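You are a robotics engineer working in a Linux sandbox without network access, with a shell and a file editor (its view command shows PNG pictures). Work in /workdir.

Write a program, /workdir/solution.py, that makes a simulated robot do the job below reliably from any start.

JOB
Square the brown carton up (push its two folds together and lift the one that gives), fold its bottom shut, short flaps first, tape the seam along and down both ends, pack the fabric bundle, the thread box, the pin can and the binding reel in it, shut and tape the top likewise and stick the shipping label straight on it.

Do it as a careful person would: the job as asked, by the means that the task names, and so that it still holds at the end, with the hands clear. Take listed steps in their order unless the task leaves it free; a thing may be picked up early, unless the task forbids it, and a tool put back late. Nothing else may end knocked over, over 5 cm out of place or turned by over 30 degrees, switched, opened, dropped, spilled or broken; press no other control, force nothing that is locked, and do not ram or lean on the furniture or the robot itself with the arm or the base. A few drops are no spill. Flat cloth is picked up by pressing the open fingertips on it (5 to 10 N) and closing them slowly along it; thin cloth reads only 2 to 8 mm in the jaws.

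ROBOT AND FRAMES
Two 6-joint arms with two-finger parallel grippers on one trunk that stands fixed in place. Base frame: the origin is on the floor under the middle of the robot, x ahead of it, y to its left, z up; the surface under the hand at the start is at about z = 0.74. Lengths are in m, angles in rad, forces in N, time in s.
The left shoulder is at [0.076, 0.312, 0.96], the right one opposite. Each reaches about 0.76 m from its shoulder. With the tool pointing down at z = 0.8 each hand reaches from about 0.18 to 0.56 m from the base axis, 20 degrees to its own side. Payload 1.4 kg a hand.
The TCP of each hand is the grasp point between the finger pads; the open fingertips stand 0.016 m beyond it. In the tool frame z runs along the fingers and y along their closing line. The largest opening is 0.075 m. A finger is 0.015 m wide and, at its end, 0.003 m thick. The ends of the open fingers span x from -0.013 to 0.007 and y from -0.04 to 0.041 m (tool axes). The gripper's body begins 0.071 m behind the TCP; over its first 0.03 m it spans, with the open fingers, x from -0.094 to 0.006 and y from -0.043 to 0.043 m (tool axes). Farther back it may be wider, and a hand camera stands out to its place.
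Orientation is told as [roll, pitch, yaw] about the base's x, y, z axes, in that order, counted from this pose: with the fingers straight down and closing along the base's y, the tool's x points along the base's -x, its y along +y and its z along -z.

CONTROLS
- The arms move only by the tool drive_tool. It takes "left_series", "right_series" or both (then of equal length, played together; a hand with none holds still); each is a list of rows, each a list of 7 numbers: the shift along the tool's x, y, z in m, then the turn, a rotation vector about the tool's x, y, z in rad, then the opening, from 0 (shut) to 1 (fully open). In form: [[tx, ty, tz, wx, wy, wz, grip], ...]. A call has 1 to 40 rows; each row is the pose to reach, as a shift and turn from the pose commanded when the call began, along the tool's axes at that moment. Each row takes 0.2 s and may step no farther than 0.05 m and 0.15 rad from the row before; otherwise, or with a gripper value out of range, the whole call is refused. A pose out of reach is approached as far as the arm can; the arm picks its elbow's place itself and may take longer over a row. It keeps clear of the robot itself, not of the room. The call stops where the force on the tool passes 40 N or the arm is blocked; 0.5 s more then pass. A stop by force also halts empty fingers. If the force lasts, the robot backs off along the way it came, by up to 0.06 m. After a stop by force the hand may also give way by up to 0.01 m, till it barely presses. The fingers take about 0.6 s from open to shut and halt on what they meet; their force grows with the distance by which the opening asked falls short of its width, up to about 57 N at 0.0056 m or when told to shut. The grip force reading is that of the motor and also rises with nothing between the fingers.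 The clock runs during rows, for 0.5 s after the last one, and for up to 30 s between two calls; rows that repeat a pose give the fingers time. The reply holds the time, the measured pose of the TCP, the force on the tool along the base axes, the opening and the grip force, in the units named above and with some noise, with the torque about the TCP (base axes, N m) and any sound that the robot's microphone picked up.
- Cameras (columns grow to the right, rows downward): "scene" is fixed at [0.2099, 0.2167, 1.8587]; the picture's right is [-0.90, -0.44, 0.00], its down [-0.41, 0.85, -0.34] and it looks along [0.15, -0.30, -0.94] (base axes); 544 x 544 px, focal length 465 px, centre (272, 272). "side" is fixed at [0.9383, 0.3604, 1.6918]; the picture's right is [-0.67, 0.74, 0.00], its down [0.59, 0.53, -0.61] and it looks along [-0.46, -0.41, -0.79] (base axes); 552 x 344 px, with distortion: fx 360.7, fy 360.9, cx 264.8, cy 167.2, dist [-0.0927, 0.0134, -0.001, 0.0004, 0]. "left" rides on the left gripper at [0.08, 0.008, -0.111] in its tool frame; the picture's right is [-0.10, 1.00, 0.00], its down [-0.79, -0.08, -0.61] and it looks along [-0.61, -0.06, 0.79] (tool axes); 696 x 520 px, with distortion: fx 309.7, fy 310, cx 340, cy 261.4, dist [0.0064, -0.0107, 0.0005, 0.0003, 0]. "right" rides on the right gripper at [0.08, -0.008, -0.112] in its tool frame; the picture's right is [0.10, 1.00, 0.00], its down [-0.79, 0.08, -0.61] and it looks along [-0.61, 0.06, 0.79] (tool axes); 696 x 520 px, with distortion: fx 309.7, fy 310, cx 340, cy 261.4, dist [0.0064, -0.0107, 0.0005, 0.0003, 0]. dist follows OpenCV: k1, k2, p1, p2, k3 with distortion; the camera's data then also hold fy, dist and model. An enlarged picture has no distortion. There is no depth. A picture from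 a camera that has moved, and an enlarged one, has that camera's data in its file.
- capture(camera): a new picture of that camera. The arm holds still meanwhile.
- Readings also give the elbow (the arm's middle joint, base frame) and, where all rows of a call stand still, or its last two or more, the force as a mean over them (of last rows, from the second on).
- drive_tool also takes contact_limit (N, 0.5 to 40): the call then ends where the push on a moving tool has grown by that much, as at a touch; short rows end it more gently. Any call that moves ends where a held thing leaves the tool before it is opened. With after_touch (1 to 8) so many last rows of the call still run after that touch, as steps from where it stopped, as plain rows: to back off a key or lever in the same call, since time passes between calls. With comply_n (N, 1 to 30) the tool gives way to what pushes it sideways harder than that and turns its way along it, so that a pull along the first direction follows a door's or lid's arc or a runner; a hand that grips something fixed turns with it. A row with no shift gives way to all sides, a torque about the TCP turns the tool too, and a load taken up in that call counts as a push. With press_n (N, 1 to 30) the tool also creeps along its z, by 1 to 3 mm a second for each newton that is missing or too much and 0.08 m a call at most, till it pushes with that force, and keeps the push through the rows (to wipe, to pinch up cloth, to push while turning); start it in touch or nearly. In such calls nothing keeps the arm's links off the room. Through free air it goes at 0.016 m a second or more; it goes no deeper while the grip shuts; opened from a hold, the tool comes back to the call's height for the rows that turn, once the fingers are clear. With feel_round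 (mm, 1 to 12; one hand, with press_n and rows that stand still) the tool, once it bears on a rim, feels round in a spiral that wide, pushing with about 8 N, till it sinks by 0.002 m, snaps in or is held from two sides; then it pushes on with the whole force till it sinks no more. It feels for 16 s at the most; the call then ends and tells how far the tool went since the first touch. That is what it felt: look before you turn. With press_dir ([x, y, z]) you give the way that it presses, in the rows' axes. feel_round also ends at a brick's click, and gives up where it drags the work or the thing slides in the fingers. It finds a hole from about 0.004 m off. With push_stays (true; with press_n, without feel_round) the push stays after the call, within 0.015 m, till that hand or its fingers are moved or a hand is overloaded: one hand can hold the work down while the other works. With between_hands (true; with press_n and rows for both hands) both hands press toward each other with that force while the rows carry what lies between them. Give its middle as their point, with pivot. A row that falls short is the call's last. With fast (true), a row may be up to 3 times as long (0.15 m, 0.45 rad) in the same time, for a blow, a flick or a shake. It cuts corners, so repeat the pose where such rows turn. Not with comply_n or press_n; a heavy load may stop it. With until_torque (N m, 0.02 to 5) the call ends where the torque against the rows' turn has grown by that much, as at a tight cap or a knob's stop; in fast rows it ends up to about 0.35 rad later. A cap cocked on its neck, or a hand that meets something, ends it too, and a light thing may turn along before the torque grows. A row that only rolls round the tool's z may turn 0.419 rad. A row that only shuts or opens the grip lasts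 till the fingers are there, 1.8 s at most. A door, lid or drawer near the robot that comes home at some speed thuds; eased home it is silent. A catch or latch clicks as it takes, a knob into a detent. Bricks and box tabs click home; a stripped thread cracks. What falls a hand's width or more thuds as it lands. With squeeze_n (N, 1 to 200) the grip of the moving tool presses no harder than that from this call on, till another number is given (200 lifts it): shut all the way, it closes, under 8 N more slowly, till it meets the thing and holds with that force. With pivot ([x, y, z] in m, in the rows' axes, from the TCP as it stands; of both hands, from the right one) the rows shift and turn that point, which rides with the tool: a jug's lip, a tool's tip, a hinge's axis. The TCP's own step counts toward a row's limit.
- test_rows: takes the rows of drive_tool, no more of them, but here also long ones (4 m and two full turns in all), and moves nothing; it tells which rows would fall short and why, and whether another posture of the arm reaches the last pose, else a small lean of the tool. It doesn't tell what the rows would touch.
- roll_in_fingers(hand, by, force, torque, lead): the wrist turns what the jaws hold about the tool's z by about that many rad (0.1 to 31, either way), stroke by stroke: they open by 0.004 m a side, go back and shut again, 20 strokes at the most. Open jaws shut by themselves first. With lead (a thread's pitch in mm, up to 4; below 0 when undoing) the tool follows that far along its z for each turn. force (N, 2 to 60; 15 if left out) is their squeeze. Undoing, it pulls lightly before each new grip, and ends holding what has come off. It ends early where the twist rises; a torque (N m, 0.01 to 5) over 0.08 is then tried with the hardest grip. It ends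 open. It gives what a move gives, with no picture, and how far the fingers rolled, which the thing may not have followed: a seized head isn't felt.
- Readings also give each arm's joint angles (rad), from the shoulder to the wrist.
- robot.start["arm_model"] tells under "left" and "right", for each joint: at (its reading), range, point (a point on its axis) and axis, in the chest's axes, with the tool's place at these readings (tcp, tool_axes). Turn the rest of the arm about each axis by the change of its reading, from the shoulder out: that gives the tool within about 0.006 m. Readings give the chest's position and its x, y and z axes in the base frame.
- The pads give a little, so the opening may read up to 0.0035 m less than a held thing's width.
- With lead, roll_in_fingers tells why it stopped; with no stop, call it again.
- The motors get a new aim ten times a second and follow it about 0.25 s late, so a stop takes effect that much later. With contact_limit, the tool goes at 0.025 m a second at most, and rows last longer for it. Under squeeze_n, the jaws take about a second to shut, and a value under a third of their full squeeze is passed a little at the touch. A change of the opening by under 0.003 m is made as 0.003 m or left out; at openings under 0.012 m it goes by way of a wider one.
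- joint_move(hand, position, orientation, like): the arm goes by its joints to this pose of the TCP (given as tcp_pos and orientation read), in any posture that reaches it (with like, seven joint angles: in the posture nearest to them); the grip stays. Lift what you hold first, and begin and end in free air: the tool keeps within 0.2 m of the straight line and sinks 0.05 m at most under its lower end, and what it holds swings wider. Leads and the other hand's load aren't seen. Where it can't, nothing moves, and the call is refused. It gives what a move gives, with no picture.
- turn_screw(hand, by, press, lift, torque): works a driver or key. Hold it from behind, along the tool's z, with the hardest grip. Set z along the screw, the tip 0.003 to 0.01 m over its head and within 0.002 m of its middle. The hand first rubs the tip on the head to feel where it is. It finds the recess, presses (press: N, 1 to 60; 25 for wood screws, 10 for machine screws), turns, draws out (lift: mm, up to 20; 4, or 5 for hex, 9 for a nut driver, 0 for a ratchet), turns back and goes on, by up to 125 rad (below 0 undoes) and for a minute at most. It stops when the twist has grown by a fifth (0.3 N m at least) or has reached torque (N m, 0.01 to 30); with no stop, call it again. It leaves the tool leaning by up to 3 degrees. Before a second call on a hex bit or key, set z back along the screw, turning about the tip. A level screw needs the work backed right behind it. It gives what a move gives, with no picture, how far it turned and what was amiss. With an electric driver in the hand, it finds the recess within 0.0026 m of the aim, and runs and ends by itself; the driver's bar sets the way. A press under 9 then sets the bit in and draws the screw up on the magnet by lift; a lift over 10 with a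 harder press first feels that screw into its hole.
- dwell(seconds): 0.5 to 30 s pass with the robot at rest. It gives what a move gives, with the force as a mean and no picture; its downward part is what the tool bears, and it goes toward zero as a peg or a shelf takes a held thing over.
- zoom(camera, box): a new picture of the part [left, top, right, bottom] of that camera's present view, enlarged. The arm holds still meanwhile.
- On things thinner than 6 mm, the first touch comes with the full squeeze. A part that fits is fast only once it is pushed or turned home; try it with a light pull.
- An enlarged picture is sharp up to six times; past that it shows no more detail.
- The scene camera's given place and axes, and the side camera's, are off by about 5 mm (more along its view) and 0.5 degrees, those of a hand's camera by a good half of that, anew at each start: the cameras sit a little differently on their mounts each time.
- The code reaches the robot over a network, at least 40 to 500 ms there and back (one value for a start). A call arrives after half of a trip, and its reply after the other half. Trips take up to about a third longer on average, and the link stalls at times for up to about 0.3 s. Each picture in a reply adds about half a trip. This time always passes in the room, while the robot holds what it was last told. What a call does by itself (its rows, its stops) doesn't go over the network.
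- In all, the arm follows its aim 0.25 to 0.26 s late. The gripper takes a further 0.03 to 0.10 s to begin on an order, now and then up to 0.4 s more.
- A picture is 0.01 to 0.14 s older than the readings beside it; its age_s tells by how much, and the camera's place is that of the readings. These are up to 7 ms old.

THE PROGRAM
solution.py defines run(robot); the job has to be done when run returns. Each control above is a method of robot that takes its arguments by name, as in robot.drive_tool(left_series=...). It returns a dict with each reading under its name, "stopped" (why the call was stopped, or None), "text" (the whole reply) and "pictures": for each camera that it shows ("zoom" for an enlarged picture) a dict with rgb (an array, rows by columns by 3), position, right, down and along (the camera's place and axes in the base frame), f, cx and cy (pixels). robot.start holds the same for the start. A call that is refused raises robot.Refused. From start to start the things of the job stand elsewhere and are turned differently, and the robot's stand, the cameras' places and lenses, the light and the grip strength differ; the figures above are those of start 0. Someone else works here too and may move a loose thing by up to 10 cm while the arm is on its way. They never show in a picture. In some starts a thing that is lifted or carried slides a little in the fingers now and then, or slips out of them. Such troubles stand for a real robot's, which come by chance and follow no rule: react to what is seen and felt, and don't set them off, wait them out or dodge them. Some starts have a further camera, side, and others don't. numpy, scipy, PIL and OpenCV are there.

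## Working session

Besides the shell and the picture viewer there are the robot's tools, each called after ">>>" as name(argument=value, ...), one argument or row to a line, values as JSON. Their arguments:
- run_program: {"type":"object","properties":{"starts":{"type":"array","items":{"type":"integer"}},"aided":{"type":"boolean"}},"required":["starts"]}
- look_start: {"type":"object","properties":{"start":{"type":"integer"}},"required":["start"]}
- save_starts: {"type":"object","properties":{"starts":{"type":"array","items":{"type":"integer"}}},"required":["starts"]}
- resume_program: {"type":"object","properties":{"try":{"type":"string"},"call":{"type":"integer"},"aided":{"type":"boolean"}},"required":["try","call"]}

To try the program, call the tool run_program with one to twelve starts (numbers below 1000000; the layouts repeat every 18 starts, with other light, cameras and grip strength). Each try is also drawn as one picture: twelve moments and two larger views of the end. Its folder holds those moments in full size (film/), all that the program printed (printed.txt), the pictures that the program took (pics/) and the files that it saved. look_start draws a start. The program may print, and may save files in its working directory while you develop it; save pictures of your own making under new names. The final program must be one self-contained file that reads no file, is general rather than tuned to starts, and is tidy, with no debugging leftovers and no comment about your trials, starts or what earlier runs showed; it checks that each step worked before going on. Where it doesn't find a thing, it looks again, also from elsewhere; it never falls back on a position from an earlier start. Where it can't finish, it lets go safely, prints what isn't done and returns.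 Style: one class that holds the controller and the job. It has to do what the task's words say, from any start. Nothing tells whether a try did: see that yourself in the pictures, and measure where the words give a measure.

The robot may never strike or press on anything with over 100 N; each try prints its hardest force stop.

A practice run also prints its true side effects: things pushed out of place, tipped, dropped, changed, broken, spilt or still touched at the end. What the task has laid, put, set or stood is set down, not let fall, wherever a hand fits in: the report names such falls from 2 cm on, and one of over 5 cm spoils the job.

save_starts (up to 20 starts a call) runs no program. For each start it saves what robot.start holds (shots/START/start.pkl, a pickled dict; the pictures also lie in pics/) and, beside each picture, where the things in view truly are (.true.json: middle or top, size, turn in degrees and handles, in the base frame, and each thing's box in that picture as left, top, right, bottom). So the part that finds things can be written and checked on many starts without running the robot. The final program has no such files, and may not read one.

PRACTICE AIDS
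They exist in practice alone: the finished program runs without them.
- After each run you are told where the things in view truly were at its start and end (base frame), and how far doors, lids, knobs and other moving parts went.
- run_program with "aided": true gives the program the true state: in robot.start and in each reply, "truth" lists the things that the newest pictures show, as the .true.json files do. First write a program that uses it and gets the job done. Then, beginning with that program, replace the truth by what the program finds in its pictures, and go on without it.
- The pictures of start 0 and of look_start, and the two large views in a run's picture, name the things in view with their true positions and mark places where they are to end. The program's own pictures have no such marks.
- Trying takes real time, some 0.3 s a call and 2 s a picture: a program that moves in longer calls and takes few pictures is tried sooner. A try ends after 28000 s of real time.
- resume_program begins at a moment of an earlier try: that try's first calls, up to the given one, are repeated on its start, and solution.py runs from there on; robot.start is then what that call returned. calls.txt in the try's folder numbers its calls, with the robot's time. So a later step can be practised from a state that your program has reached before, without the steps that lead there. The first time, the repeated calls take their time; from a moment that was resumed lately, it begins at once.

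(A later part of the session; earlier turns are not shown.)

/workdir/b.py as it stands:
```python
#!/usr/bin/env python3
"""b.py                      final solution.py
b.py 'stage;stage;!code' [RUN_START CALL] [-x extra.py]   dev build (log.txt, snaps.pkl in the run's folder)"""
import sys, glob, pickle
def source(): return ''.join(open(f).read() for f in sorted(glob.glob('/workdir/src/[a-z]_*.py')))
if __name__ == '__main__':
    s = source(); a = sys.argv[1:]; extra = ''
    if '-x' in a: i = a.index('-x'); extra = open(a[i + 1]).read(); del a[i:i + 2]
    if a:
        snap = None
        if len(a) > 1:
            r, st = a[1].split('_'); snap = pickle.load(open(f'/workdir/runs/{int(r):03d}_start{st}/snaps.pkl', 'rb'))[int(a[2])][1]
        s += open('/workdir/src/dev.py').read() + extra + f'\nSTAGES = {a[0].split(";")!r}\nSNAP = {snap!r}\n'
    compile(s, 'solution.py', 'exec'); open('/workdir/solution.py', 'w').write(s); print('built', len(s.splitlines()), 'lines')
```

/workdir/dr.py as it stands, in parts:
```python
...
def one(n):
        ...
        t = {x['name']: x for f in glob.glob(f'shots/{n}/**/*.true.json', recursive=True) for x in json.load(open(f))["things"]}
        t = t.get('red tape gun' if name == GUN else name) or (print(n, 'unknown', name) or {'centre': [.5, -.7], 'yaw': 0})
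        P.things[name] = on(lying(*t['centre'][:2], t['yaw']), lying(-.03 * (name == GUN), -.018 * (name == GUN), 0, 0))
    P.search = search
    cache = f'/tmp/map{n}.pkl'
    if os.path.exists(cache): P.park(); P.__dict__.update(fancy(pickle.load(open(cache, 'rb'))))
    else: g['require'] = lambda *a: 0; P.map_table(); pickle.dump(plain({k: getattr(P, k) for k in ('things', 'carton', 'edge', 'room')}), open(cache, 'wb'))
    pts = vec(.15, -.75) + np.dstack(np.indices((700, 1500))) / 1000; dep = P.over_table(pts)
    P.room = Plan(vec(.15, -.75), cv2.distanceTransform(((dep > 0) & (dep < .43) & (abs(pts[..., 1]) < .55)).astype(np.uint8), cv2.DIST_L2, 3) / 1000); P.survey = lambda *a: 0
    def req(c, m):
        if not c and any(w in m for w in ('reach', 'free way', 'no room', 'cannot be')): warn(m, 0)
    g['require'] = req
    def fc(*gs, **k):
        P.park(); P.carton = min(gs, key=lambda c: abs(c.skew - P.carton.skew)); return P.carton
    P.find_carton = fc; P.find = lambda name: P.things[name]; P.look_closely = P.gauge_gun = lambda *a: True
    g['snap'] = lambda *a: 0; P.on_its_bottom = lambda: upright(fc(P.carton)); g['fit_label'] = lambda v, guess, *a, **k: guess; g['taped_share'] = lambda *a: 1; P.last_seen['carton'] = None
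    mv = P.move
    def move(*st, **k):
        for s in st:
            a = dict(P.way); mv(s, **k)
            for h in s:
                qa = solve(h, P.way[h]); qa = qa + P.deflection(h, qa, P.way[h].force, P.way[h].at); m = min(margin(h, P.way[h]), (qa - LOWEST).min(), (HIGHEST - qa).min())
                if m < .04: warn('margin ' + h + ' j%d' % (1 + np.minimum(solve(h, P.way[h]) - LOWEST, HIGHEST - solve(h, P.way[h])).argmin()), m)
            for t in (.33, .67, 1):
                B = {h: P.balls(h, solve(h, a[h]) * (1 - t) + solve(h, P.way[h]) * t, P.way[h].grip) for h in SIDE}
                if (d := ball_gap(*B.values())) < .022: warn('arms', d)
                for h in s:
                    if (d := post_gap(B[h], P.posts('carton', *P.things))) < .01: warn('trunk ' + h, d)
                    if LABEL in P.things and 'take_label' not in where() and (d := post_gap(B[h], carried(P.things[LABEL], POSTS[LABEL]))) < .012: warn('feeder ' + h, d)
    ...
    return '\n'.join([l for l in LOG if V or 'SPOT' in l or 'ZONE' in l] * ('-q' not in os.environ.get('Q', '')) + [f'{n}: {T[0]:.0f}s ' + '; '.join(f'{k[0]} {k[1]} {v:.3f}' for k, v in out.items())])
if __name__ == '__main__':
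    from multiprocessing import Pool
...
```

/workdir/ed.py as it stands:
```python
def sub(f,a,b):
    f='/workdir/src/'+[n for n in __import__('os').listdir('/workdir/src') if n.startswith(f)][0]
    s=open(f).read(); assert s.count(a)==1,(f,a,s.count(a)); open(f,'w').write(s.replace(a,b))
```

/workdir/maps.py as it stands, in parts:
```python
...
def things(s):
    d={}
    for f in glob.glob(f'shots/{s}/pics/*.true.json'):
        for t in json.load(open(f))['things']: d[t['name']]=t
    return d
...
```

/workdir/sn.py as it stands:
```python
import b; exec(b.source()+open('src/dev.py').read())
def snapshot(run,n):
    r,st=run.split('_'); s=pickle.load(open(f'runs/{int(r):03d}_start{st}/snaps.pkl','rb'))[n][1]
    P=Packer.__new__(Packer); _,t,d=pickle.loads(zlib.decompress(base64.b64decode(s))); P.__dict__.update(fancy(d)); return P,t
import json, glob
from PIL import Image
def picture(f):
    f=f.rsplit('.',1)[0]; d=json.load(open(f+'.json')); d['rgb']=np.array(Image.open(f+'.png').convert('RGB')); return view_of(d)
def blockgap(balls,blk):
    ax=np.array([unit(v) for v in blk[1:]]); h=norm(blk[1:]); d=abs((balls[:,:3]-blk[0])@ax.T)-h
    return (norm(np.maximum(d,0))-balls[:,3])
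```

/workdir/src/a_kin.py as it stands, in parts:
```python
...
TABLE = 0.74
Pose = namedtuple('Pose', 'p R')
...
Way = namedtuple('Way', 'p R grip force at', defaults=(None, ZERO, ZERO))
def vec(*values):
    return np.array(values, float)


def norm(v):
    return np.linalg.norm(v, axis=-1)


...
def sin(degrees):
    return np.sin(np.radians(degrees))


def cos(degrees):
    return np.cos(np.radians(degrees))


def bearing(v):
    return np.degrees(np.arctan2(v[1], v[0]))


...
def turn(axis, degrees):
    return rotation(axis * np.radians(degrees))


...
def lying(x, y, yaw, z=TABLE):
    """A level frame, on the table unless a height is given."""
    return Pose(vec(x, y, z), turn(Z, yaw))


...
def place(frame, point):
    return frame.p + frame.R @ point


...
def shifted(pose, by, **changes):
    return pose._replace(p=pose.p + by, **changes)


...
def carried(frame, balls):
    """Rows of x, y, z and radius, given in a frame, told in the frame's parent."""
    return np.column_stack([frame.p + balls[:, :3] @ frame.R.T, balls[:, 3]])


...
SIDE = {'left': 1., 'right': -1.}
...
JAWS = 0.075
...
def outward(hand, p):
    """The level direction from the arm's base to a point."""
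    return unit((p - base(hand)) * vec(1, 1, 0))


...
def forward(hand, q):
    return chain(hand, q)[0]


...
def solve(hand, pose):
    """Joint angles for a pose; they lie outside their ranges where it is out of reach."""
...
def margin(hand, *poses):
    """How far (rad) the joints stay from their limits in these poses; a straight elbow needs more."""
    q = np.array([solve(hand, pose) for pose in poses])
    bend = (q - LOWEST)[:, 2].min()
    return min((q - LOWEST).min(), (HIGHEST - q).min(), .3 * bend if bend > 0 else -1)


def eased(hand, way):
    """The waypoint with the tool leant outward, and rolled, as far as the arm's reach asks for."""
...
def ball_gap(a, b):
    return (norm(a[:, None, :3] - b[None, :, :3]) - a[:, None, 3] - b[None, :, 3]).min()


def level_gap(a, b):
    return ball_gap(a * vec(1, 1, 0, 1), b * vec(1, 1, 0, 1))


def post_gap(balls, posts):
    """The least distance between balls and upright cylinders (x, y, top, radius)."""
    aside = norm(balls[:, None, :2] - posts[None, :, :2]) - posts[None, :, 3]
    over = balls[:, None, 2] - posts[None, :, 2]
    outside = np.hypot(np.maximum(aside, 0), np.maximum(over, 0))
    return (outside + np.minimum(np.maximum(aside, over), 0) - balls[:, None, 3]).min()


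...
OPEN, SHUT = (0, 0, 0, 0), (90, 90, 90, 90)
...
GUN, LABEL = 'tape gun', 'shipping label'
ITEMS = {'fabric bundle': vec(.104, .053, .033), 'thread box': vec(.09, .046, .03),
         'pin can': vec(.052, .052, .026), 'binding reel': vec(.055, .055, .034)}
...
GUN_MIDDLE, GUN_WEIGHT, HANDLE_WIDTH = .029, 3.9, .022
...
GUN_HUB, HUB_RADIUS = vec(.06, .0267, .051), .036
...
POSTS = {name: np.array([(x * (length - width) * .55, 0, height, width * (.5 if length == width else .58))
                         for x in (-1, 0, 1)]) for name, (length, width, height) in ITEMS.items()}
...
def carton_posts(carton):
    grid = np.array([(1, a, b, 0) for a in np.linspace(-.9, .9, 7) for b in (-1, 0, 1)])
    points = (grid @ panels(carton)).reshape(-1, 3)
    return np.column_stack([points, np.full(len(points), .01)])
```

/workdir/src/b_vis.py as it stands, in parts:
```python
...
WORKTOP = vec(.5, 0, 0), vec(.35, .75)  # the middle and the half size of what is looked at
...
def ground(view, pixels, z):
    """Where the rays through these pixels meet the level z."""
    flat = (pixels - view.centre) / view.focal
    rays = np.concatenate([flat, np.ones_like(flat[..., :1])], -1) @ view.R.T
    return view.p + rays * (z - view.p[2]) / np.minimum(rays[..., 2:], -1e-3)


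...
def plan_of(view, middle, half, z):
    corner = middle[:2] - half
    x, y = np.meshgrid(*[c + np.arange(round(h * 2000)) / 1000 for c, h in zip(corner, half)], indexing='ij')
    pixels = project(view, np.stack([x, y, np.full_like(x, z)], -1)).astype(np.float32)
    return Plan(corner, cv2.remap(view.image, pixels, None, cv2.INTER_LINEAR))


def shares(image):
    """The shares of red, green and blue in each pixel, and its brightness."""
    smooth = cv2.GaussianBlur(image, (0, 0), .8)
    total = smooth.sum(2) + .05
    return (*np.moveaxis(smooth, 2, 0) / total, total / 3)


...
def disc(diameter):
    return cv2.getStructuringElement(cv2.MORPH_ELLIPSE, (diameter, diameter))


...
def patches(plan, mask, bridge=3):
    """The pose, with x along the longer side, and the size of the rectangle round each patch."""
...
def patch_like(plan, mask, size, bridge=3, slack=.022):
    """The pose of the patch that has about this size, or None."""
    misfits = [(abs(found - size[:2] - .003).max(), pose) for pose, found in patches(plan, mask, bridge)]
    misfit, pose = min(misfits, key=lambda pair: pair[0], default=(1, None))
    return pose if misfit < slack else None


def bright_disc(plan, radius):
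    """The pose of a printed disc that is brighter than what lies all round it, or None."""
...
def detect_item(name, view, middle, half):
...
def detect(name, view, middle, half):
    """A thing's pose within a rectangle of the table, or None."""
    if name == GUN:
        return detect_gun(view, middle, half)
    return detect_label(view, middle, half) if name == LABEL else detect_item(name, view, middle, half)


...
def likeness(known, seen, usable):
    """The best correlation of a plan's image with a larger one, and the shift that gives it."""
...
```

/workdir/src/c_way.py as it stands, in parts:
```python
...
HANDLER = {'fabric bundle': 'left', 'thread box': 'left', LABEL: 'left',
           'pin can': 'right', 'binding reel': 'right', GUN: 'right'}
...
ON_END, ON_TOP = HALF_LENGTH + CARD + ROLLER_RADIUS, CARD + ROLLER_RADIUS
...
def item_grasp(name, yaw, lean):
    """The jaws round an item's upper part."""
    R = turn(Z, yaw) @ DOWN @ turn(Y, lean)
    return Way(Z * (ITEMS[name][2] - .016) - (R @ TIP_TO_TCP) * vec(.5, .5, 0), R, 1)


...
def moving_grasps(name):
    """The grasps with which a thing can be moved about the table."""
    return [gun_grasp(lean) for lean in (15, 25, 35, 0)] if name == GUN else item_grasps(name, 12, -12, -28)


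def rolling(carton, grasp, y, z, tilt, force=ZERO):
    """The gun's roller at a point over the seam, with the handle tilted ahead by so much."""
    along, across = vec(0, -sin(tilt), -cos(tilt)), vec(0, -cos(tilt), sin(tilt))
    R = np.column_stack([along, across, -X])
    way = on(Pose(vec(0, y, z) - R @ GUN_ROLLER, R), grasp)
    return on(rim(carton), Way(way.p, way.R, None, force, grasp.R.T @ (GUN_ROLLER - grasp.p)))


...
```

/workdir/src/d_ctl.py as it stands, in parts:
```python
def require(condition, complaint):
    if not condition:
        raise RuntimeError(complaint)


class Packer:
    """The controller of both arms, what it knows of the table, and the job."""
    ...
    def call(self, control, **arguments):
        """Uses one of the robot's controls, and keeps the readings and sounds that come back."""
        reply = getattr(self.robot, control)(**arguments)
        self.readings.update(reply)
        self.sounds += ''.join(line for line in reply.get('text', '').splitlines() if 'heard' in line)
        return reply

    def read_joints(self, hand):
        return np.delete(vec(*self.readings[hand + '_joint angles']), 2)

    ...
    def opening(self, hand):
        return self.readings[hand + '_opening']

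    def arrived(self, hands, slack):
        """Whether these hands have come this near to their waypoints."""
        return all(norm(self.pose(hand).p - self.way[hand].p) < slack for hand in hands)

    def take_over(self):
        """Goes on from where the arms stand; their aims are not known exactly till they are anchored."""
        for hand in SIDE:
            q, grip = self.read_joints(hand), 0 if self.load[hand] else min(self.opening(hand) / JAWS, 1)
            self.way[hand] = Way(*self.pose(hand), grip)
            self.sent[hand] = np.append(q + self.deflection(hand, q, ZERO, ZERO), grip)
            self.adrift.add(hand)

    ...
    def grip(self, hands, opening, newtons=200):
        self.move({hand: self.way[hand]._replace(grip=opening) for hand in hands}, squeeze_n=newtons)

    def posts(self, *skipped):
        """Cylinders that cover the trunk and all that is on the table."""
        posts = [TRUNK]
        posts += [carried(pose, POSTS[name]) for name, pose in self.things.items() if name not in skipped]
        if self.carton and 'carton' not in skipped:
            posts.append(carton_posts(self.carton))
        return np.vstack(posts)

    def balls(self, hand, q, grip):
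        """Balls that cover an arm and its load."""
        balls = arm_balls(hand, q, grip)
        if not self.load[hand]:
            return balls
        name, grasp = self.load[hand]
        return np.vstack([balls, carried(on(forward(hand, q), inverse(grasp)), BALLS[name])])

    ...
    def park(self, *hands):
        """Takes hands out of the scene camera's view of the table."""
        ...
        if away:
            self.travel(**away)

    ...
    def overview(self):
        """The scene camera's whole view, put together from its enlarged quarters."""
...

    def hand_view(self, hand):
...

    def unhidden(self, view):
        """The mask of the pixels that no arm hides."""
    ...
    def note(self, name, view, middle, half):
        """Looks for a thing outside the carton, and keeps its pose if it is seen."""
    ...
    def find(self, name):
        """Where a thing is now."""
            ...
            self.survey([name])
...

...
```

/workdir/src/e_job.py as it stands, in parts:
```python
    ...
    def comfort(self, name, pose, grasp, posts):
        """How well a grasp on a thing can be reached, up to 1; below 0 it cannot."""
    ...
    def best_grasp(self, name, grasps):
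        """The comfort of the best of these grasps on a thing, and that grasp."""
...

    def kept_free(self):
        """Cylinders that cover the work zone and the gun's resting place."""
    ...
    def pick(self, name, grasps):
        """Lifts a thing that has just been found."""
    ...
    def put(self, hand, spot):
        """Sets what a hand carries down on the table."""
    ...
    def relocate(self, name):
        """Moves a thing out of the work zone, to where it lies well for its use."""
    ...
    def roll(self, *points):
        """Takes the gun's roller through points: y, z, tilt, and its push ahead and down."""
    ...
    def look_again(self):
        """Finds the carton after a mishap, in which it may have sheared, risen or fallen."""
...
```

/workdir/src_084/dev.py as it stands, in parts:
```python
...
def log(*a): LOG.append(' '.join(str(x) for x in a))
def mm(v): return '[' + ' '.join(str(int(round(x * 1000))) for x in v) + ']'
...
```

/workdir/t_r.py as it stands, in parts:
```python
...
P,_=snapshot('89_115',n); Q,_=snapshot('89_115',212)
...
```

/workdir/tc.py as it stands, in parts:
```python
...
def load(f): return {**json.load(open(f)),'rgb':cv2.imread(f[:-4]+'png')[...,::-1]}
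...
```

View /workdir/v/m.png

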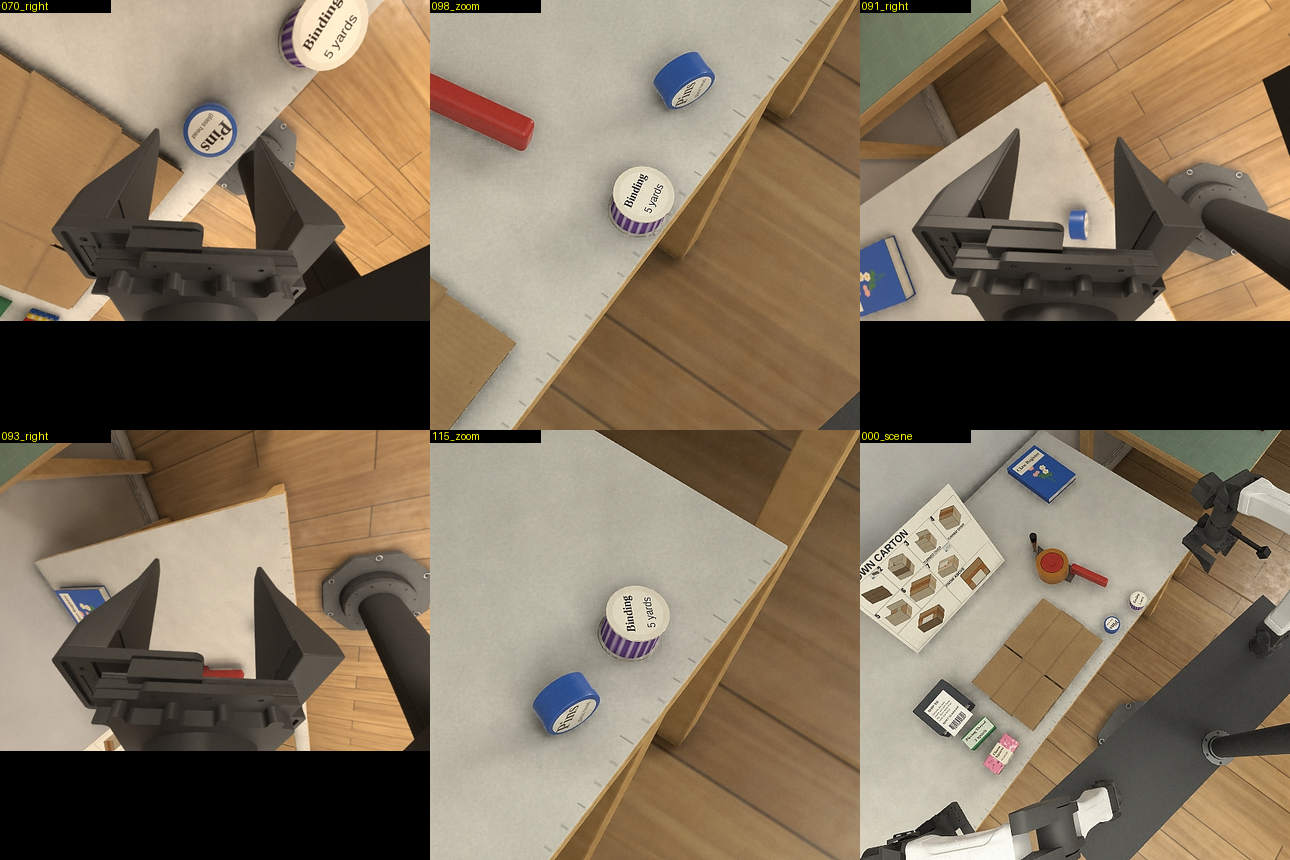

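```bash
cd /workdir; export OMP_NUM_THREADS=1; cat > t_r2.py <<'E'
exec(open('t_r.py').read().split("r=P.route")[0])
v=picture('runs/088_start115/pics/000_scene.png')
print(ground(v,vec(453,402),.855), ground(v,vec(453,389),.855),ground(v,vec(453,415),.855))
hand='right'; posts=P.posts(); other=P.balls('left',solve('left',P.way['left']),1)
def lifted(way, up, back): return eased(hand, Way(way.p + Z * up - outward(hand, way.p) * back, way.R))
qs=solve(hand,w);qg=solve(hand,goal); middle=Way(*forward(hand,(qs+qg)/2))
M=np.array([(0,0,1.9,.03)])
print('mast at start',post_gap(P.balls(hand,qs,0),M))
for up,back in ((0,0),(.04, 0), (.05, .05), (.1, .02), (.1, .1), (.16, .06), (.22, .1)):
  for nm,ways in (('g',[goal]),('s',[w]),('sg',[w,goal]),('smg',[w,middle,goal])):
    vias=[lifted(x,up,back) for x in ways]; kn=[qs,*[solve(hand,x) for x in vias],qg]
    path=np.vstack([np.linspace(a, b, int(abs(b - a).max() / .1) + 3) for a, b in zip(kn, kn[1:])])
    B=[P.balls(hand,q,0) for q in path]
    r={'carton':[post_gap(b,carton_posts(P.carton)) for b in B],'things':[post_gap(b,P.posts('carton')) for b in B],'other':[ball_gap(b,other)-.02 for b in B],'mast':[post_gap(b,M) for b in B]}
    print(up,back,nm,'m%.2f'%margin(hand,*vias),{k:(round(min(x),3),int(np.argmin(x)),len(x)) for k,x in r.items()}, round(r['things'][-1],3))
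print({k:mm(v.p) for k,v in P.things.items()})
E
python3 t_r2.py | sed 's/np.float64//g' | cut -c1-170
```

```text
{171: 'tape', 212: 'end'}
[-0.04   0.001  0.855] [-0.022 -0.019  0.855] [-0.057  0.02   0.855]
mast at start 0.03119650414738931
0 0 g m0.17 {'carton': ((-0.041), 9, 30), 'things': ((0.057), 26, 30), 'other': ((0.126), 0, 30), 'mast': ((0.031), 0, 30)} 0.057
0 0 s m0.44 {'carton': ((-0.041), 12, 30), 'things': ((0.057), 29, 30), 'other': ((0.126), 0, 30), 'mast': ((0.031), 0, 30)} 0.057
0 0 sg m0.17 {'carton': ((-0.041), 12, 33), 'things': ((0.057), 29, 33), 'other': ((0.126), 0, 33), 'mast': ((0.031), 0, 33)} 0.057
0 0 smg m0.17 {'carton': ((-0.041), 20, 36), 'things': ((0.057), 32, 36), 'other': ((0.126), 0, 36), 'mast': ((0.031), 0, 36)} 0.057
0.04 0 g m0.14 {'carton': ((-0.041), 15, 31), 'things': ((0.057), 30, 31), 'other': ((0.126), 0, 31), 'mast': ((0.031), 0, 31)} 0.057
0.04 0 s m0.39 {'carton': ((-0.04), 17, 31), 'things': ((0.057), 30, 31), 'other': ((0.126), 0, 31), 'mast': ((0.031), 0, 31)} 0.057
0.04 0 sg m0.14 {'carton': ((-0.041), 19, 35), 'things': ((0.057), 34, 35), 'other': ((0.126), 0, 35), 'mast': ((0.031), 0, 35)} 0.057
0.04 0 smg m0.14 {'carton': ((-0.042), 21, 38), 'things': ((0.057), 37, 38), 'other': ((0.126), 0, 38), 'mast': ((0.031), 0, 38)} 0.057
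0.05 0.05 g m0.22 {'carton': ((-0.04), 16, 33), 'things': ((0.057), 32, 33), 'other': ((0.126), 0, 33), 'mast': ((0.031), 0, 33)} 0.057
0.05 0.05 s m0.43 {'carton': ((-0.041), 19, 32), 'things': ((0.057), 31, 32), 'other': ((0.126), 0, 32), 'mast': ((0.008), 4, 32)} 0.057
0.05 0.05 sg m0.22 {'carton': ((-0.04), 20, 38), 'things': ((0.057), 37, 38), 'other': ((0.126), 0, 38), 'mast': ((0.008), 4, 38)} 0.057
0.05 0.05 smg m0.22 {'carton': ((-0.04), 22, 41), 'things': ((0.057), 40, 41), 'other': ((0.126), 0, 41), 'mast': ((0.008), 4, 41)} 0.057
0.1 0.02 g m0.14 {'carton': ((-0.038), 13, 32), 'things': ((0.057), 31, 32), 'other': ((0.126), 0, 32), 'mast': ((0.031), 0, 32)} 0.057
0.1 0.02 s m0.33 {'carton': ((-0.042), 22, 34), 'things': ((0.057), 33, 34), 'other': ((0.126), 0, 34), 'mast': ((0.024), 6, 34)} 0.057
0.1 0.02 sg m0.14 {'carton': ((-0.035), 19, 39), 'things': ((0.057), 38, 39), 'other': ((0.126), 0, 39), 'mast': ((0.024), 6, 39)} 0.057
0.1 0.02 smg m0.14 {'carton': ((-0.035), 20, 42), 'things': ((0.057), 41, 42), 'other': ((0.126), 0, 42), 'mast': ((0.024), 6, 42)} 0.057
0.1 0.1 g m0.24 {'carton': ((-0.043), 17, 35), 'things': ((0.057), 34, 35), 'other': ((0.126), 0, 35), 'mast': ((0.031), 0, 35)} 0.057
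0.1 0.1 s m0.40 {'carton': ((-0.041), 25, 34), 'things': ((0.057), 33, 34), 'other': ((0.126), 0, 34), 'mast': ((-0.001), 5, 34)} 0.057
0.1 0.1 sg m0.24 {'carton': ((-0.035), 19, 41), 'things': ((0.057), 40, 41), 'other': ((0.126), 0, 41), 'mast': ((-0.001), 5, 41)} 0.057
0.1 0.1 smg m0.24 {'carton': ((-0.037), 19, 44), 'things': ((0.057), 43, 44), 'other': ((0.126), 0, 44), 'mast': ((-0.001), 5, 44)} 0.057
0.16 0.06 g m0.13 {'carton': ((-0.037), 11, 33), 'things': ((0.057), 32, 33), 'other': ((0.126), 0, 33), 'mast': ((0.031), 0, 33)} 0.057
0.16 0.06 s m0.26 {'carton': ((-0.042), 25, 36), 'things': ((0.057), 35, 36), 'other': ((0.126), 0, 36), 'mast': ((0.004), 8, 36)} 0.057
0.16 0.06 sg m0.13 {'carton': ((0.006), 22, 42), 'things': ((0.057), 41, 42), 'other': ((0.126), 0, 42), 'mast': ((0.004), 8, 42)} 0.057
0.16 0.06 smg m0.13 {'carton': ((0.018), 25, 45), 'things': ((0.057), 44, 45), 'other': ((0.126), 0, 45), 'mast': ((0.004), 8, 45)} 0.057
0.22 0.1 g m0.11 {'carton': ((-0.037), 12, 36), 'things': ((0.057), 35, 36), 'other': ((0.126), 0, 36), 'mast': ((0.031), 0, 36)} 0.057
0.22 0.1 s m0.14 {'carton': ((-0.039), 31, 40), 'things': ((0.057), 39, 40), 'other': ((0.125), 1, 40), 'mast': ((-0.004), 10, 40)} 0.057
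0.22 0.1 sg m0.11 {'carton': ((0.044), 0, 48), 'things': ((0.057), 47, 48), 'other': ((0.125), 1, 48), 'mast': ((-0.004), 10, 48)} 0.057
0.22 0.1 smg m0.11 {'carton': ((0.044), 0, 51), 'things': ((0.057), 50, 51), 'other': ((0.125), 1, 51), 'mast': ((-0.004), 10, 51)} 0.057
{'fabric bundle': '[322 443 740]', 'thread box': '[411 459 740]', 'shipping label': '[498 481 740]', 'pin can': '[470 -296 740]', 'binding reel': '[488 -417 740]'}
```

```bash
cd /workdir; export OMP_NUM_THREADS=1; cp -r src src_088; cat > p1.py <<'E'
from ed import sub
sub('a', """TRUNK = np.array([(.095, y, .855, .07) for y in np.linspace(-.37, .37, 17)])
""", """# Upright cylinders (x, y, top, radius) that cover the trunk's plate and its mast.
TRUNK = np.array([(.095, y, .855, .07) for y in np.linspace(-.37, .37, 17)] + [(-.04, 0, 2, .06)])
""")
sub('a', "# Upright cylinders (x, y, top, radius) that cover each thing;", "# Upright cylinders that cover each thing;")
sub('d', "(.16, .06), (.22, .1))", "(.16, .06), (.2, 0), (.22, .1))")
sub('d', """            reply = self.call('drive_tool', **series, **options)
            self.adrift |= {hand for hand in aims if f'{hand} hand out of reach' in reply['text']}
            if stopped := reply['stopped']:
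                self.take_over()
                break
""", """            if stopped := self.drive(**series, **options):
                self.take_over()
                break
""")
sub('d', """    def go(self, hand, *ways""", """    def drive(self, **arguments):
        \"\"\"Plays rows, and tells what became of them unless they ran to their end.\"\"\"
        try:
            reply = self.call('drive_tool', **arguments)
        except self.robot.Refused:
            return 'refused'
        short = {hand for hand in SIDE if f'{hand} hand out of reach' in reply['text']}
        self.adrift |= short
        behind = any(abs(self.read_joints(hand)[:3] - self.sent[hand][:3]).max() > .25 for hand in short)
        return reply['stopped'] or ('cut short' if behind else None)

    def go(self, hand, *ways""")
sub('e', """        busy = [hand for hand in ('right', 'left')""", """        if not self.arrived(self.adrift, .03):
            self.take_over()
        busy = [hand for hand in ('right', 'left')""")
sub('e', '''        """Tilts the gun till its blade bites, and takes both hands off the carton."""''', '''        """Tilts the gun till its blade bites, lifts both hands and takes the gun back the way it came."""''')
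sub('e', """        self.carton = self.carton._replace(up=SHUT)
        self.park('left')
""", """        self.carton = self.carton._replace(up=SHUT)
        self.park('left')
        self.go('right', *[rolling(self.carton, grasp, y, .05, tilt) for y, tilt in ((.04, 28), (-.02, 0), (-.15, 0))])
""")
sub('e', """        self.sounds = ''
        for tilt in (34, 26, 18):""", """        grasp, self.sounds = self.load['right'][1], ''
        for tilt in (34, 26, 18):""")
sub('e', "rolling(self.carton, self.load['right'][1], ON_END + .03, .05, 45)", "rolling(self.carton, grasp, ON_END + .03, .05, 45)")
E
python3 p1.py; cat > t_round.py <<'E'
from sn import *
import re,sys
def fallen(name, view, middle, half):
    plan = plan_of(view, middle, half, TABLE + .024)
    r, g, b, _ = shares(plan.image)
    mask = (b - g > .06) & (b > r) & ((g > r) == (name == 'pin can'))
    return [(mm(p.p[:2]),round(bearing(p.R[:,0])),mm(s)) for p,s in patches(plan,mask,15)]
def score(plan,radius):
    light = cv2.GaussianBlur(plan.image[..., 1], (0, 0), 1)
    score = np.zeros_like(light)
    for angle in range(0, 360, 10):
        inner, outer = (np.roll(light, (-round(r * cos(angle)), -round(r * sin(angle))), (0, 1))
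                        for r in (radius * 1000 - 2.5, radius * 1000 + 2.5))
        score += np.clip((inner - outer) / .06, -1, 1) / 36
    score *= cv2.erode(light, disc(25)) < .85 * cv2.dilate(light, disc(25))
    m=cv2.blur(plan.image.min(2), (31, 31))
    score = cv2.GaussianBlur(score, (0, 0), 1)
    best = np.unravel_index(score.argmax(), score.shape)
    return round(float(score[best]),2), round(float(m[best]),2), plan.corner+vec(*best)/1000
if __name__=='__main__':
  d='runs/088_start115/pics/'
  for f in ('070_right','098_zoom','115_zoom','091_right','095_right','101_right'):
    v=picture(d+f+'.png')
    print(f,[fallen(n,v,vec(.45,-.25,0),vec(.15,.3)) for n in ('pin can','binding reel')])
    print('   ',[score(plan_of(v,vec(.45,-.25,0),vec(.15,.3),TABLE+.026),r) for r in (.020,.021,.022)])
E
python3 t_round.py
```

```text
070_right [[('[414 -54]', 90, '[52 52]')], [('[423 -149]', 156, '[38 13]')]]
    [(0.81, 0.85, array([ 0.413, -0.054])), (0.94, 0.85, array([ 0.413, -0.054])), (0.92, 0.85, array([ 0.414, -0.055]))]
098_zoom [[('[485 -293]', 87, '[60 41]')], [('[411 -157]', 25, '[47 22]')]]
    [(0.57, 0.93, array([0.355, 0.03 ])), (0.61, 1.08, array([ 0.409, -0.188])), (0.63, 1.07, array([ 0.408, -0.188]))]
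115_zoom [[('[485 -293]', 85, '[59 41]')], [('[491 -373]', 23, '[48 29]')]]
    [(0.69, 1.05, array([ 0.505, -0.391])), (0.59, 1.04, array([ 0.509, -0.405])), (0.62, 1.05, array([ 0.509, -0.406]))]
091_right [[('[492 -299]', 71, '[57 34]')], []]
    [(0.63, 1.04, array([ 0.403, -0.123])), (0.66, 1.1, array([ 0.403, -0.133])), (0.69, 1.1, array([ 0.405, -0.132]))]
095_right [[('[484 -291]', 77, '[52 44]')], []]
    [(0.72, 1.08, array([ 0.431, -0.165])), (0.65, 0.32, array([0.34, 0.03])), (0.65, 0.32, array([0.338, 0.029]))]
101_right [[('[463 -299]', 127, '[73 41]')], []]
    [(0.8, 0.74, array([ 0.348, -0.319])), (0.77, 0.72, array([ 0.58 , -0.158])), (0.76, 0.71, array([ 0.351, -0.299]))]
```

```bash
cd /workdir; export OMP_NUM_THREADS=1; cat > t_round2.py <<'E'
from t_round import *
from multiprocessing import Pool
def one(d):
    out=[];fp=[]
    for f in sorted(glob.glob(d+'/pics/*.png')):
        if 'side' in f or 'left' in f: continue
        v=picture(f)
        c=detect_item('pin can',v,*WORKTOP)
        if c:
            s=score(plan_of(v,c.p,vec(.032,.032),TABLE+.026),.0213); out.append((f.split('/')[-1][:-4],s[0],s[1],round(norm(s[2]-c.p[:2])*1000)))
        for p in fallen('binding reel',v,*WORKTOP):
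            a,b=map(int,p[2][1:-1].split())
            if 40<a<85 and 22<b<65: fp.append((f.split('/')[-1][:-4],*p))
    pos={}
    for x in fp: pos.setdefault(tuple(int(round(int(t)/60)) for t in x[1][1:-1].split()),[]).append(x)
    return d[-3:], len(out), 'low:', [o for o in out if (o[1]<.75 or o[2]<.75) and 'scene' not in o[0]][:6], 'purple', [(v[0][1],len(v)) for v in pos.values()]
with Pool(2) as p:
    for r in p.imap(one, sorted(glob.glob('runs/08[78]_start*'))[:18]): print(*r)
E
python3 t_round2.py | sed "s/[',]//g" | cut -c1-330
```

```text
100 20 low: [(035_right 0.69 0.88 6)] purple [([430 -189] 2) ([473 -321] 1)]
101 38 low: [(368_zoom 0.99 0.64 3) (396_zoom 0.99 0.64 2)] purple [([430 -170] 1) ([461 -193] 1) ([548 -488] 4) ([553 -511] 2)]
102 33 low: [(049_right 0.52 0.26 21)] purple [([363 -313] 2) ([397 -351] 1) ([391 -305] 1)]
103 42 low: [(331_zoom 0.98 0.7 4) (344_zoom 0.98 0.7 4)] purple [([334 -347] 1)]
104 46 low: [(271_zoom 0.6 0.72 7) (272_zoom 0.64 0.75 7) (299_zoom 0.64 0.75 7) (312_zoom 0.63 0.74 7) (324_zoom 0.98 0.69 3) (337_zoom 0.98 0.7 4)] purple [([350 -246] 2) ([359 -276] 23) ([415 -304] 1)]
105 40 low: [(322_zoom 0.99 0.71 4) (335_zoom 0.99 0.69 2)] purple [([779 -713] 7) ([242 -424] 2)]
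106 39 low: [] purple [([319 -332] 1) ([345 -318] 2)]
107 21 low: [(332_zoom 0.98 0.66 3) (345_zoom 0.98 0.65 4)] purple [([805 -656] 3) ([300 -267] 1) ([832 -667] 1) ([289 -296] 6)]
108 37 low: [(303_zoom 0.99 0.68 2) (316_zoom 0.99 0.67 2)] purple [([291 -407] 1)]
109 35 low: [(297_zoom 0.98 0.66 4) (312_zoom 0.98 0.65 3)] purple [([362 -202] 1) ([402 -359] 11)]
110 36 low: [(117_right 0.49 0.77 22) (267_zoom 0.73 0.87 4) (269_zoom 0.64 0.71 6) (270_zoom 0.7 0.82 5)] purple [([398 -352] 2) ([407 -315] 32)]
111 39 low: [(320_zoom 0.98 0.63 2) (333_zoom 0.98 0.63 2)] purple [([292 -425] 5)]
112 42 low: [] purple [([360 -288] 3)]
113 19 low: [(201_zoom 0.66 0.79 7)] purple [([407 -325] 2) ([461 -317] 1)]
114 8 low: [] purple [([377 -176] 1)]
115 27 low: [(095_right 0.53 0.79 35) (098_zoom 0.51 0.87 35) (115_zoom 0.52 0.84 32) (139_zoom 0.53 0.84 32) (145_zoom 0.53 0.83 33) (160_zoom 0.56 0.83 33)] purple [([408 -206] 1) ([491 -373] 9)]
116 43 low: [(038_right 0.59 0.9 35) (041_right 0.66 0.38 21) (048_right 0.7 0.84 5) (271_zoom 0.72 0.9 5) (284_zoom 0.72 0.9 5) (303_zoom 0.72 0.9 5)] purple [([356 -208] 1) ([442 -269] 1)]
117 22 low: [(326_zoom 0.98 0.63 4) (338_zoom 0.98 0.63 4) (354_zoom 0.98 0.63 4)] purple [([302 -311] 2) ([371 -375] 1)]
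```

```bash
cd /workdir; export OMP_NUM_THREADS=1; cat > p2.py <<'E'
from ed import sub
sub('b', """    return patch_like(plan, (b - g > .06) & (g > r), size, 15, .014)
""", """    can = patch_like(plan, (b - g > .06) & (g > r), size, 15, .014)
    return can and bright_disc(plan_of(view, can.p, vec(.034, .034), TABLE + size[2]), size[0] * .41)


def detect_fallen(name, view, middle, half):
    \"\"\"The blue can or the purple reel within reach, whichever way up it lies, or None.\"\"\"
    if name not in ('pin can', 'binding reel'):
        return None
    plan = plan_of(view, middle, half, TABLE + .022)
    r, g, b, _ = shares(plan.image)
    pose = patch_like(plan, (b - g > .06) & (b > r) & ((g > r) == (name == 'pin can')), vec(.058, .038), 15, .016)
    return pose if pose and pose.p[0] < .72 else None
""")
sub('d', """        pose = detect(name, view, middle, half)
        if pose:
            self.things[name], self.last_seen[name] = pose, view
        return pose
""", """        if pose := detect(name, view, middle, half):
            self.things[name], self.last_seen[name] = pose, view
        elif pose := detect_fallen(name, view, middle, half):
            self.things[name], self.last_seen[name] = pose, None
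        return pose
""")
sub('d', """        middle = place(self.things[name], GUN_HUB if name == GUN else Z * ITEMS[name][2])
        view, half = self.hand_view(hand), np.full(2, .042 if name == GUN else round(.4 * ITEMS[name][0], 3))
        known = plan_of(self.last_seen[name], middle, half, middle[2])
        seen, usable = (plan_of(view._replace(image=image), middle, half + .024, middle[2]).image
                        for image in (view.image, self.unhidden(view)))
        score, shift = likeness(known.image, seen, usable > 0)
        require(score > .38, f'the {name} has moved')
        self.things[name] = shifted(self.things[name], shift)
        self.last_seen[name] = shifted(self.last_seen[name], shift)
        return norm(shift)
""", """        view, before = self.hand_view(hand), self.things[name]
        if not self.last_seen[name]:  # its top has not been seen, so there is nothing to compare
            require(self.note(name, view, before.p, vec(.08, .08)), f'the {name} has moved')
            return norm(self.things[name].p - before.p)
        middle = place(before, GUN_HUB if name == GUN else Z * ITEMS[name][2])
        half = np.full(2, .042 if name == GUN else round(.4 * ITEMS[name][0], 3))
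        known = plan_of(self.last_seen[name], middle, half, middle[2])
        seen, usable = (plan_of(view._replace(image=image), middle, half + .024, middle[2]).image
                        for image in (view.image, self.unhidden(view)))
        score, shift = likeness(known.image, seen, usable > 0)
        require(score > .38, f'the {name} has moved')
        self.things[name], self.last_seen[name] = shifted(before, shift), shifted(self.last_seen[name], shift)
        return norm(shift)
""")
sub('d', """        self.load.update(dict.fromkeys(lost))
""", """        for hand in lost:
            if self.load[hand] and self.load[hand][0] != LABEL:
                self.things[self.load[hand][0]] = lying(*self.pose(hand).p[:2], 0)
            self.load[hand] = None
""")
sub('d', """        self.bench = self.flat_spot = self.gun_spot = None
""", """        self.bench = self.flat_spot = self.gun_spot = None
        self.room_made = False
""")
sub('e', '''    def kept_free(self):
        """Cylinders that cover the work zone and the gun's resting place."""
        return np.vstack([self.zone, carried(self.gun_spot, POSTS[GUN] + vec(0, 0, 0, .015))])
''', '''    def kept_free(self, name):
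        """Cylinders that cover where a thing must not lie: the work zone and, for an item, the gun's place."""
        if name == GUN:
            return self.zone
        return np.vstack([self.zone, carried(self.gun_spot, POSTS[GUN] + vec(0, 0, 0, .015))])
''')
sub('e', "self.zone if name == GUN else self.kept_free()]", "self.kept_free(name)]")
sub('e', """        for name in [*ITEMS] * 3:
            if level_gap(carried(self.things[name], POSTS[name]), self.kept_free()) < -.005:
                self.relocate(name)
                self.find(name)
        self.relocate(GUN)
        self.gun_spot = self.things[GUN]
""", """        self.clear_zone([*ITEMS], .005)
        self.relocate(GUN)
        self.gun_spot, self.room_made = self.things[GUN], True

    def keep_room(self):
        \"\"\"Sees where the loose things are now, since they may have been moved into the work zone.\"\"\"
        self.park()
        view, names = self.overview(), [name for name in self.things if name != LABEL]
        self.clear_zone([name for name in names if self.note(name, view, self.things[name].p, vec(.25, .25))], .02)
""")
sub('e', """    def make_room(self):""", """    def clear_zone(self, names, slack):
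        \"\"\"Moves away those of these things that reach farther than the slack into the work zone.\"\"\"
        for name in names * 3:
            if level_gap(carried(self.things[name], POSTS[name]), self.kept_free(name)) < -slack:
                self.relocate(name)
                self.find(name)

    def make_room(self):""")
sub('e', """                    self.look_again()
                return step""", """                    self.look_again()
                if self.room_made:
                    self.keep_room()
                return step""")
sub('e', """        hand, width = HANDLER[name], HANDLE_WIDTH if name == GUN else ITEMS[name][1]
""", """        hand, widths = HANDLER[name], [HANDLE_WIDTH] if name == GUN else ITEMS[name][1:]
""")
sub('e', "require(abs(self.opening(hand) - width + .003) < .009, f'the jaws", "require(min(widths) - .012 < self.opening(hand) < norm(widths) + .006, f'the jaws")
sub('e', "self.grip([hand], (ITEMS[name][1] + .008) / JAWS)", "self.grip([hand], min((self.opening(hand) + .009) / JAWS, 1))")
E
python3 p2.py; grep -h "grip .*o[2-5][0-9]\.[0-9]" runs/084_start{20,38,23}/log.txt | awk '{for(i=1;i<=NF;i++) if($i ~ /^o[0-9]/) printf "%s%s ", substr($3,1,1),$i}'; echo; grep -n "setdefault\|def source" -A12 b.py | head -40
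```

```text
lo52.9 ro50.4 ro21.8 ro59.8 lo49.1 lo37.4 lo37.6 lo22.7 lo22.7 ro21.8 ro59.8 ro48.4 lo52.9 lo45.2 lo54.2 ro50.6 ro54.2 lo22.7 lo22.7 ro21.8 ro59.8 lo53.0 ro50.5 ro22.0 ro59.8 lo48.7 lo37.5 lo37.5 lo22.6 lo22.6 ro21.7 ro59.8 lo48.4 lo53.0 lo45.3 lo54.2 ro50.8 ro50.5 ro53.9 lo22.6 lo22.6 ro21.7 ro59.8 ro50.2 ro21.8 ro59.8 ro49.1 lo37.7 lo37.7 lo22.6 lo22.6 ro21.8 ro59.8 ro48.6 lo52.8 lo45.0 lo54.1 ro50.2 ro53.3 lo22.6 lo22.6 ro21.8 ro59.8 
5:def source(): return ''.join(open(f).read() for f in sorted(glob.glob('/workdir/src/[a-z]_*.py')))
6-if __name__ == '__main__':
7-    s = source(); a = sys.argv[1:]; extra = ''
8-    if '-x' in a: i = a.index('-x'); extra = open(a[i + 1]).read(); del a[i:i + 2]
9-    if a:
10-        snap = None
11-        if len(a) > 1:
12-            r, st = a[1].split('_'); snap = pickle.load(open(f'/workdir/runs/{int(r):03d}_start{st}/snaps.pkl', 'rb'))[int(a[2])][1]
13-        s += open('/workdir/src/dev.py').read() + extra + f'\nSTAGES = {a[0].split(";")!r}\nSNAP = {snap!r}\n'
14-    compile(s, 'solution.py', 'exec'); open('/workdir/solution.py', 'w').write(s); print('built', len(s.splitlines()), 'lines')
```

```bash
cd /workdir; export OMP_NUM_THREADS=1; cat > p3.py <<'E'
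from ed import sub
sub('e', """        hand, widths = HANDLER[name], [HANDLE_WIDTH] if name == GUN else ITEMS[name][1:]
""", """        hand, width = HANDLER[name], HANDLE_WIDTH if name == GUN else ITEMS[name][1]
""")
sub('e', "        require(min(widths) - .012 < self.opening(hand) < norm(widths) + .006, f'the jaws", """        slack = .032 if self.fallen(name) else .009
        require(abs(self.opening(hand) - width + .003) < slack, f'the jaws""")
sub('e', """        posts = self.posts(name)
        return max(((""", """        posts = self.posts(name)
        if self.fallen(name):  # on its rim, it is best held by its faces
            grasps = sorted(grasps, key=lambda grasp: abs(grasp.R[0, 1]))
        return max(((""")
sub('d', """        if not self.last_seen[name]:  # its top has not been seen, so there is nothing to compare
            require(self.note(name, view, before.p, vec(.08, .08)), f'the {name} has moved')
            return norm(self.things[name].p - before.p)
""", """        if self.fallen(name):
            require(now := self.note(name, view, before.p, vec(.08, .08)), f'the {name} has moved')
            self.things[name] = Pose(now.p, before.R)
            return norm(now.p - before.p)
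""")
sub('d', """    def survey(self, names):""", """    def fallen(self, name):
        \"\"\"Whether a thing was found without its top being seen.\"\"\"
        return self.last_seen[name] is None

    def survey(self, names):""")
E
python3 p3.py; sed -i "s/P.survey = lambda \*a: 0/P.survey = P.keep_room = lambda *a: 0; P.fallen = lambda n: False/" dr.py; python3 b.py; python3 lint.py | grep -v "no doc"; Q=-q python3 dr.py '!job(self,"make_room")' 2>&1 | cut -c1-260
```

```text
built 1950 lines
0: 1055s end_tape/roll arms 0.017; fetch/pick feeder left 0.010
1: 1012s end_tape/roll arms 0.018; fetch/pick feeder left 0.005
2: 1081s end_tape/roll arms 0.018
3: 1115s open_carton/push margin left j6 -0.039; stand_up/travel trunk left 0.008; end_tape/roll arms 0.016
4: 1017s end_tape/roll arms 0.018
5: 1031s end_tape/roll arms 0.018
6: 1033s end_tape/roll arms 0.018
7: 1062s end_tape/roll arms 0.018
8: 1035s end_tape/roll arms 0.018
9: 1041s open_carton/push margin left j6 -0.028; end_tape/roll arms 0.017
10: 1059s end_tape/roll arms 0.018
11: 1048s end_tape/roll arms 0.018
12: 1051s end_tape/roll arms 0.018
13: 1033s end_tape/roll arms 0.018; fetch/pick feeder left 0.005
14: 1051s end_tape/roll arms 0.018
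15: 1088s relocate/pick feeder left 0.011; pick/grip feeder left 0.011; open_carton/push margin left j6 0.035; end_tape/roll arms 0.016
16: 1045s stand_up/travel margin left j3 0.035; end_tape/roll arms 0.018
17: 1046s end_tape/roll arms 0.018
```

```bash
cd /workdir; export OMP_NUM_THREADS=1; cat > x5.py <<'E'
def tip(self, name, yaw0):
    self.find(name); item = self.things[name]; r, h = ITEMS[name][0] / 2, ITEMS[name][2]; posts = self.posts(name); best = []
    for lean in (-28, -20, -12, 12, 20, 30, 40):
        for yaw in range(0, 360, 15):
            g = item_grasp(name, yaw, lean); c = self.comfort(name, item, g, posts)
            if c < 0: continue
            for tilt in (82, -82):
                for y2 in range(0, 360, 15):
                    R = turn(Z, y2) @ turn(turn(Z, yaw) @ Y, tilt); spot = Pose(item.p + Z * (r + .002) - R @ Z * h / 2, R)
                    best.append((min(c, self.comfort(name, spot, g, posts)) + .05 * cos(2 * (y2 + yaw - yaw0)), g, spot))
    c, g, spot = max(best, key=lambda b: b[0]); log('TIP', name, c)
    self.pick(name, [g]); self.put('right', spot); self.things[name] = item; self.park(); self.find(name)
def intrude(self, name, x, y):
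    self.find(name); g = self.best_grasp(name, moving_grasps(name))[1]; posts = self.posts(name)
    spot = max((lying(x, y, a) for a in range(0, 360, 15)), key=lambda s: self.comfort(name, s, g, posts))
    self.pick(name, [g]); self.put(HANDLER[name], spot); self.park()
_mr = Packer.make_room; _sq = Packer.square
def make_room(self):
    _mr(self); tip(self, 'pin can', 40); tip(self, 'binding reel', 130)
def square(self):
    _sq(self); old = self.things['fabric bundle']; intrude(self, 'fabric bundle', self.bench.p[0], .26); self.things['fabric bundle'] = old
Packer.make_room = make_room; Packer.square = square
E
cat > dr_patch.py <<'E'
exec(open('x5.py').read(), globals())
E
sed -i "s/if (d := post_gap(B\[h\], P.posts('carton', \*P.things))) < .01: warn('trunk ' + h, d)/&\n                    if (d := post_gap(B[h], TRUNK[-1:])) < .03: warn('mast ' + h, d)/" dr.py
Q=-q python3 dr.py '!job(self,"make_room")' 7 6 3 9 14 -v 2>&1 | cut -c1-330; rm dr_patch.py;  python3 b.py '!job(self)' -x x5.py
```

```text
7: 1137s end_tape/roll arms 0.018
6: 1108s end_tape/roll arms 0.018
3: 1199s open_carton/push margin left j6 -0.039; stand_up/travel trunk left 0.008; end_tape/roll arms 0.016; end_tape/roll mast right 0.028
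9: 1114s open_carton/push margin left j6 -0.028; put/travel feeder left -0.019; intrude/put feeder left -0.020; put/grip feeder left -0.017; end_tape/roll arms 0.017
14: 1121s end_tape/roll arms 0.018
built 2087 lines
```

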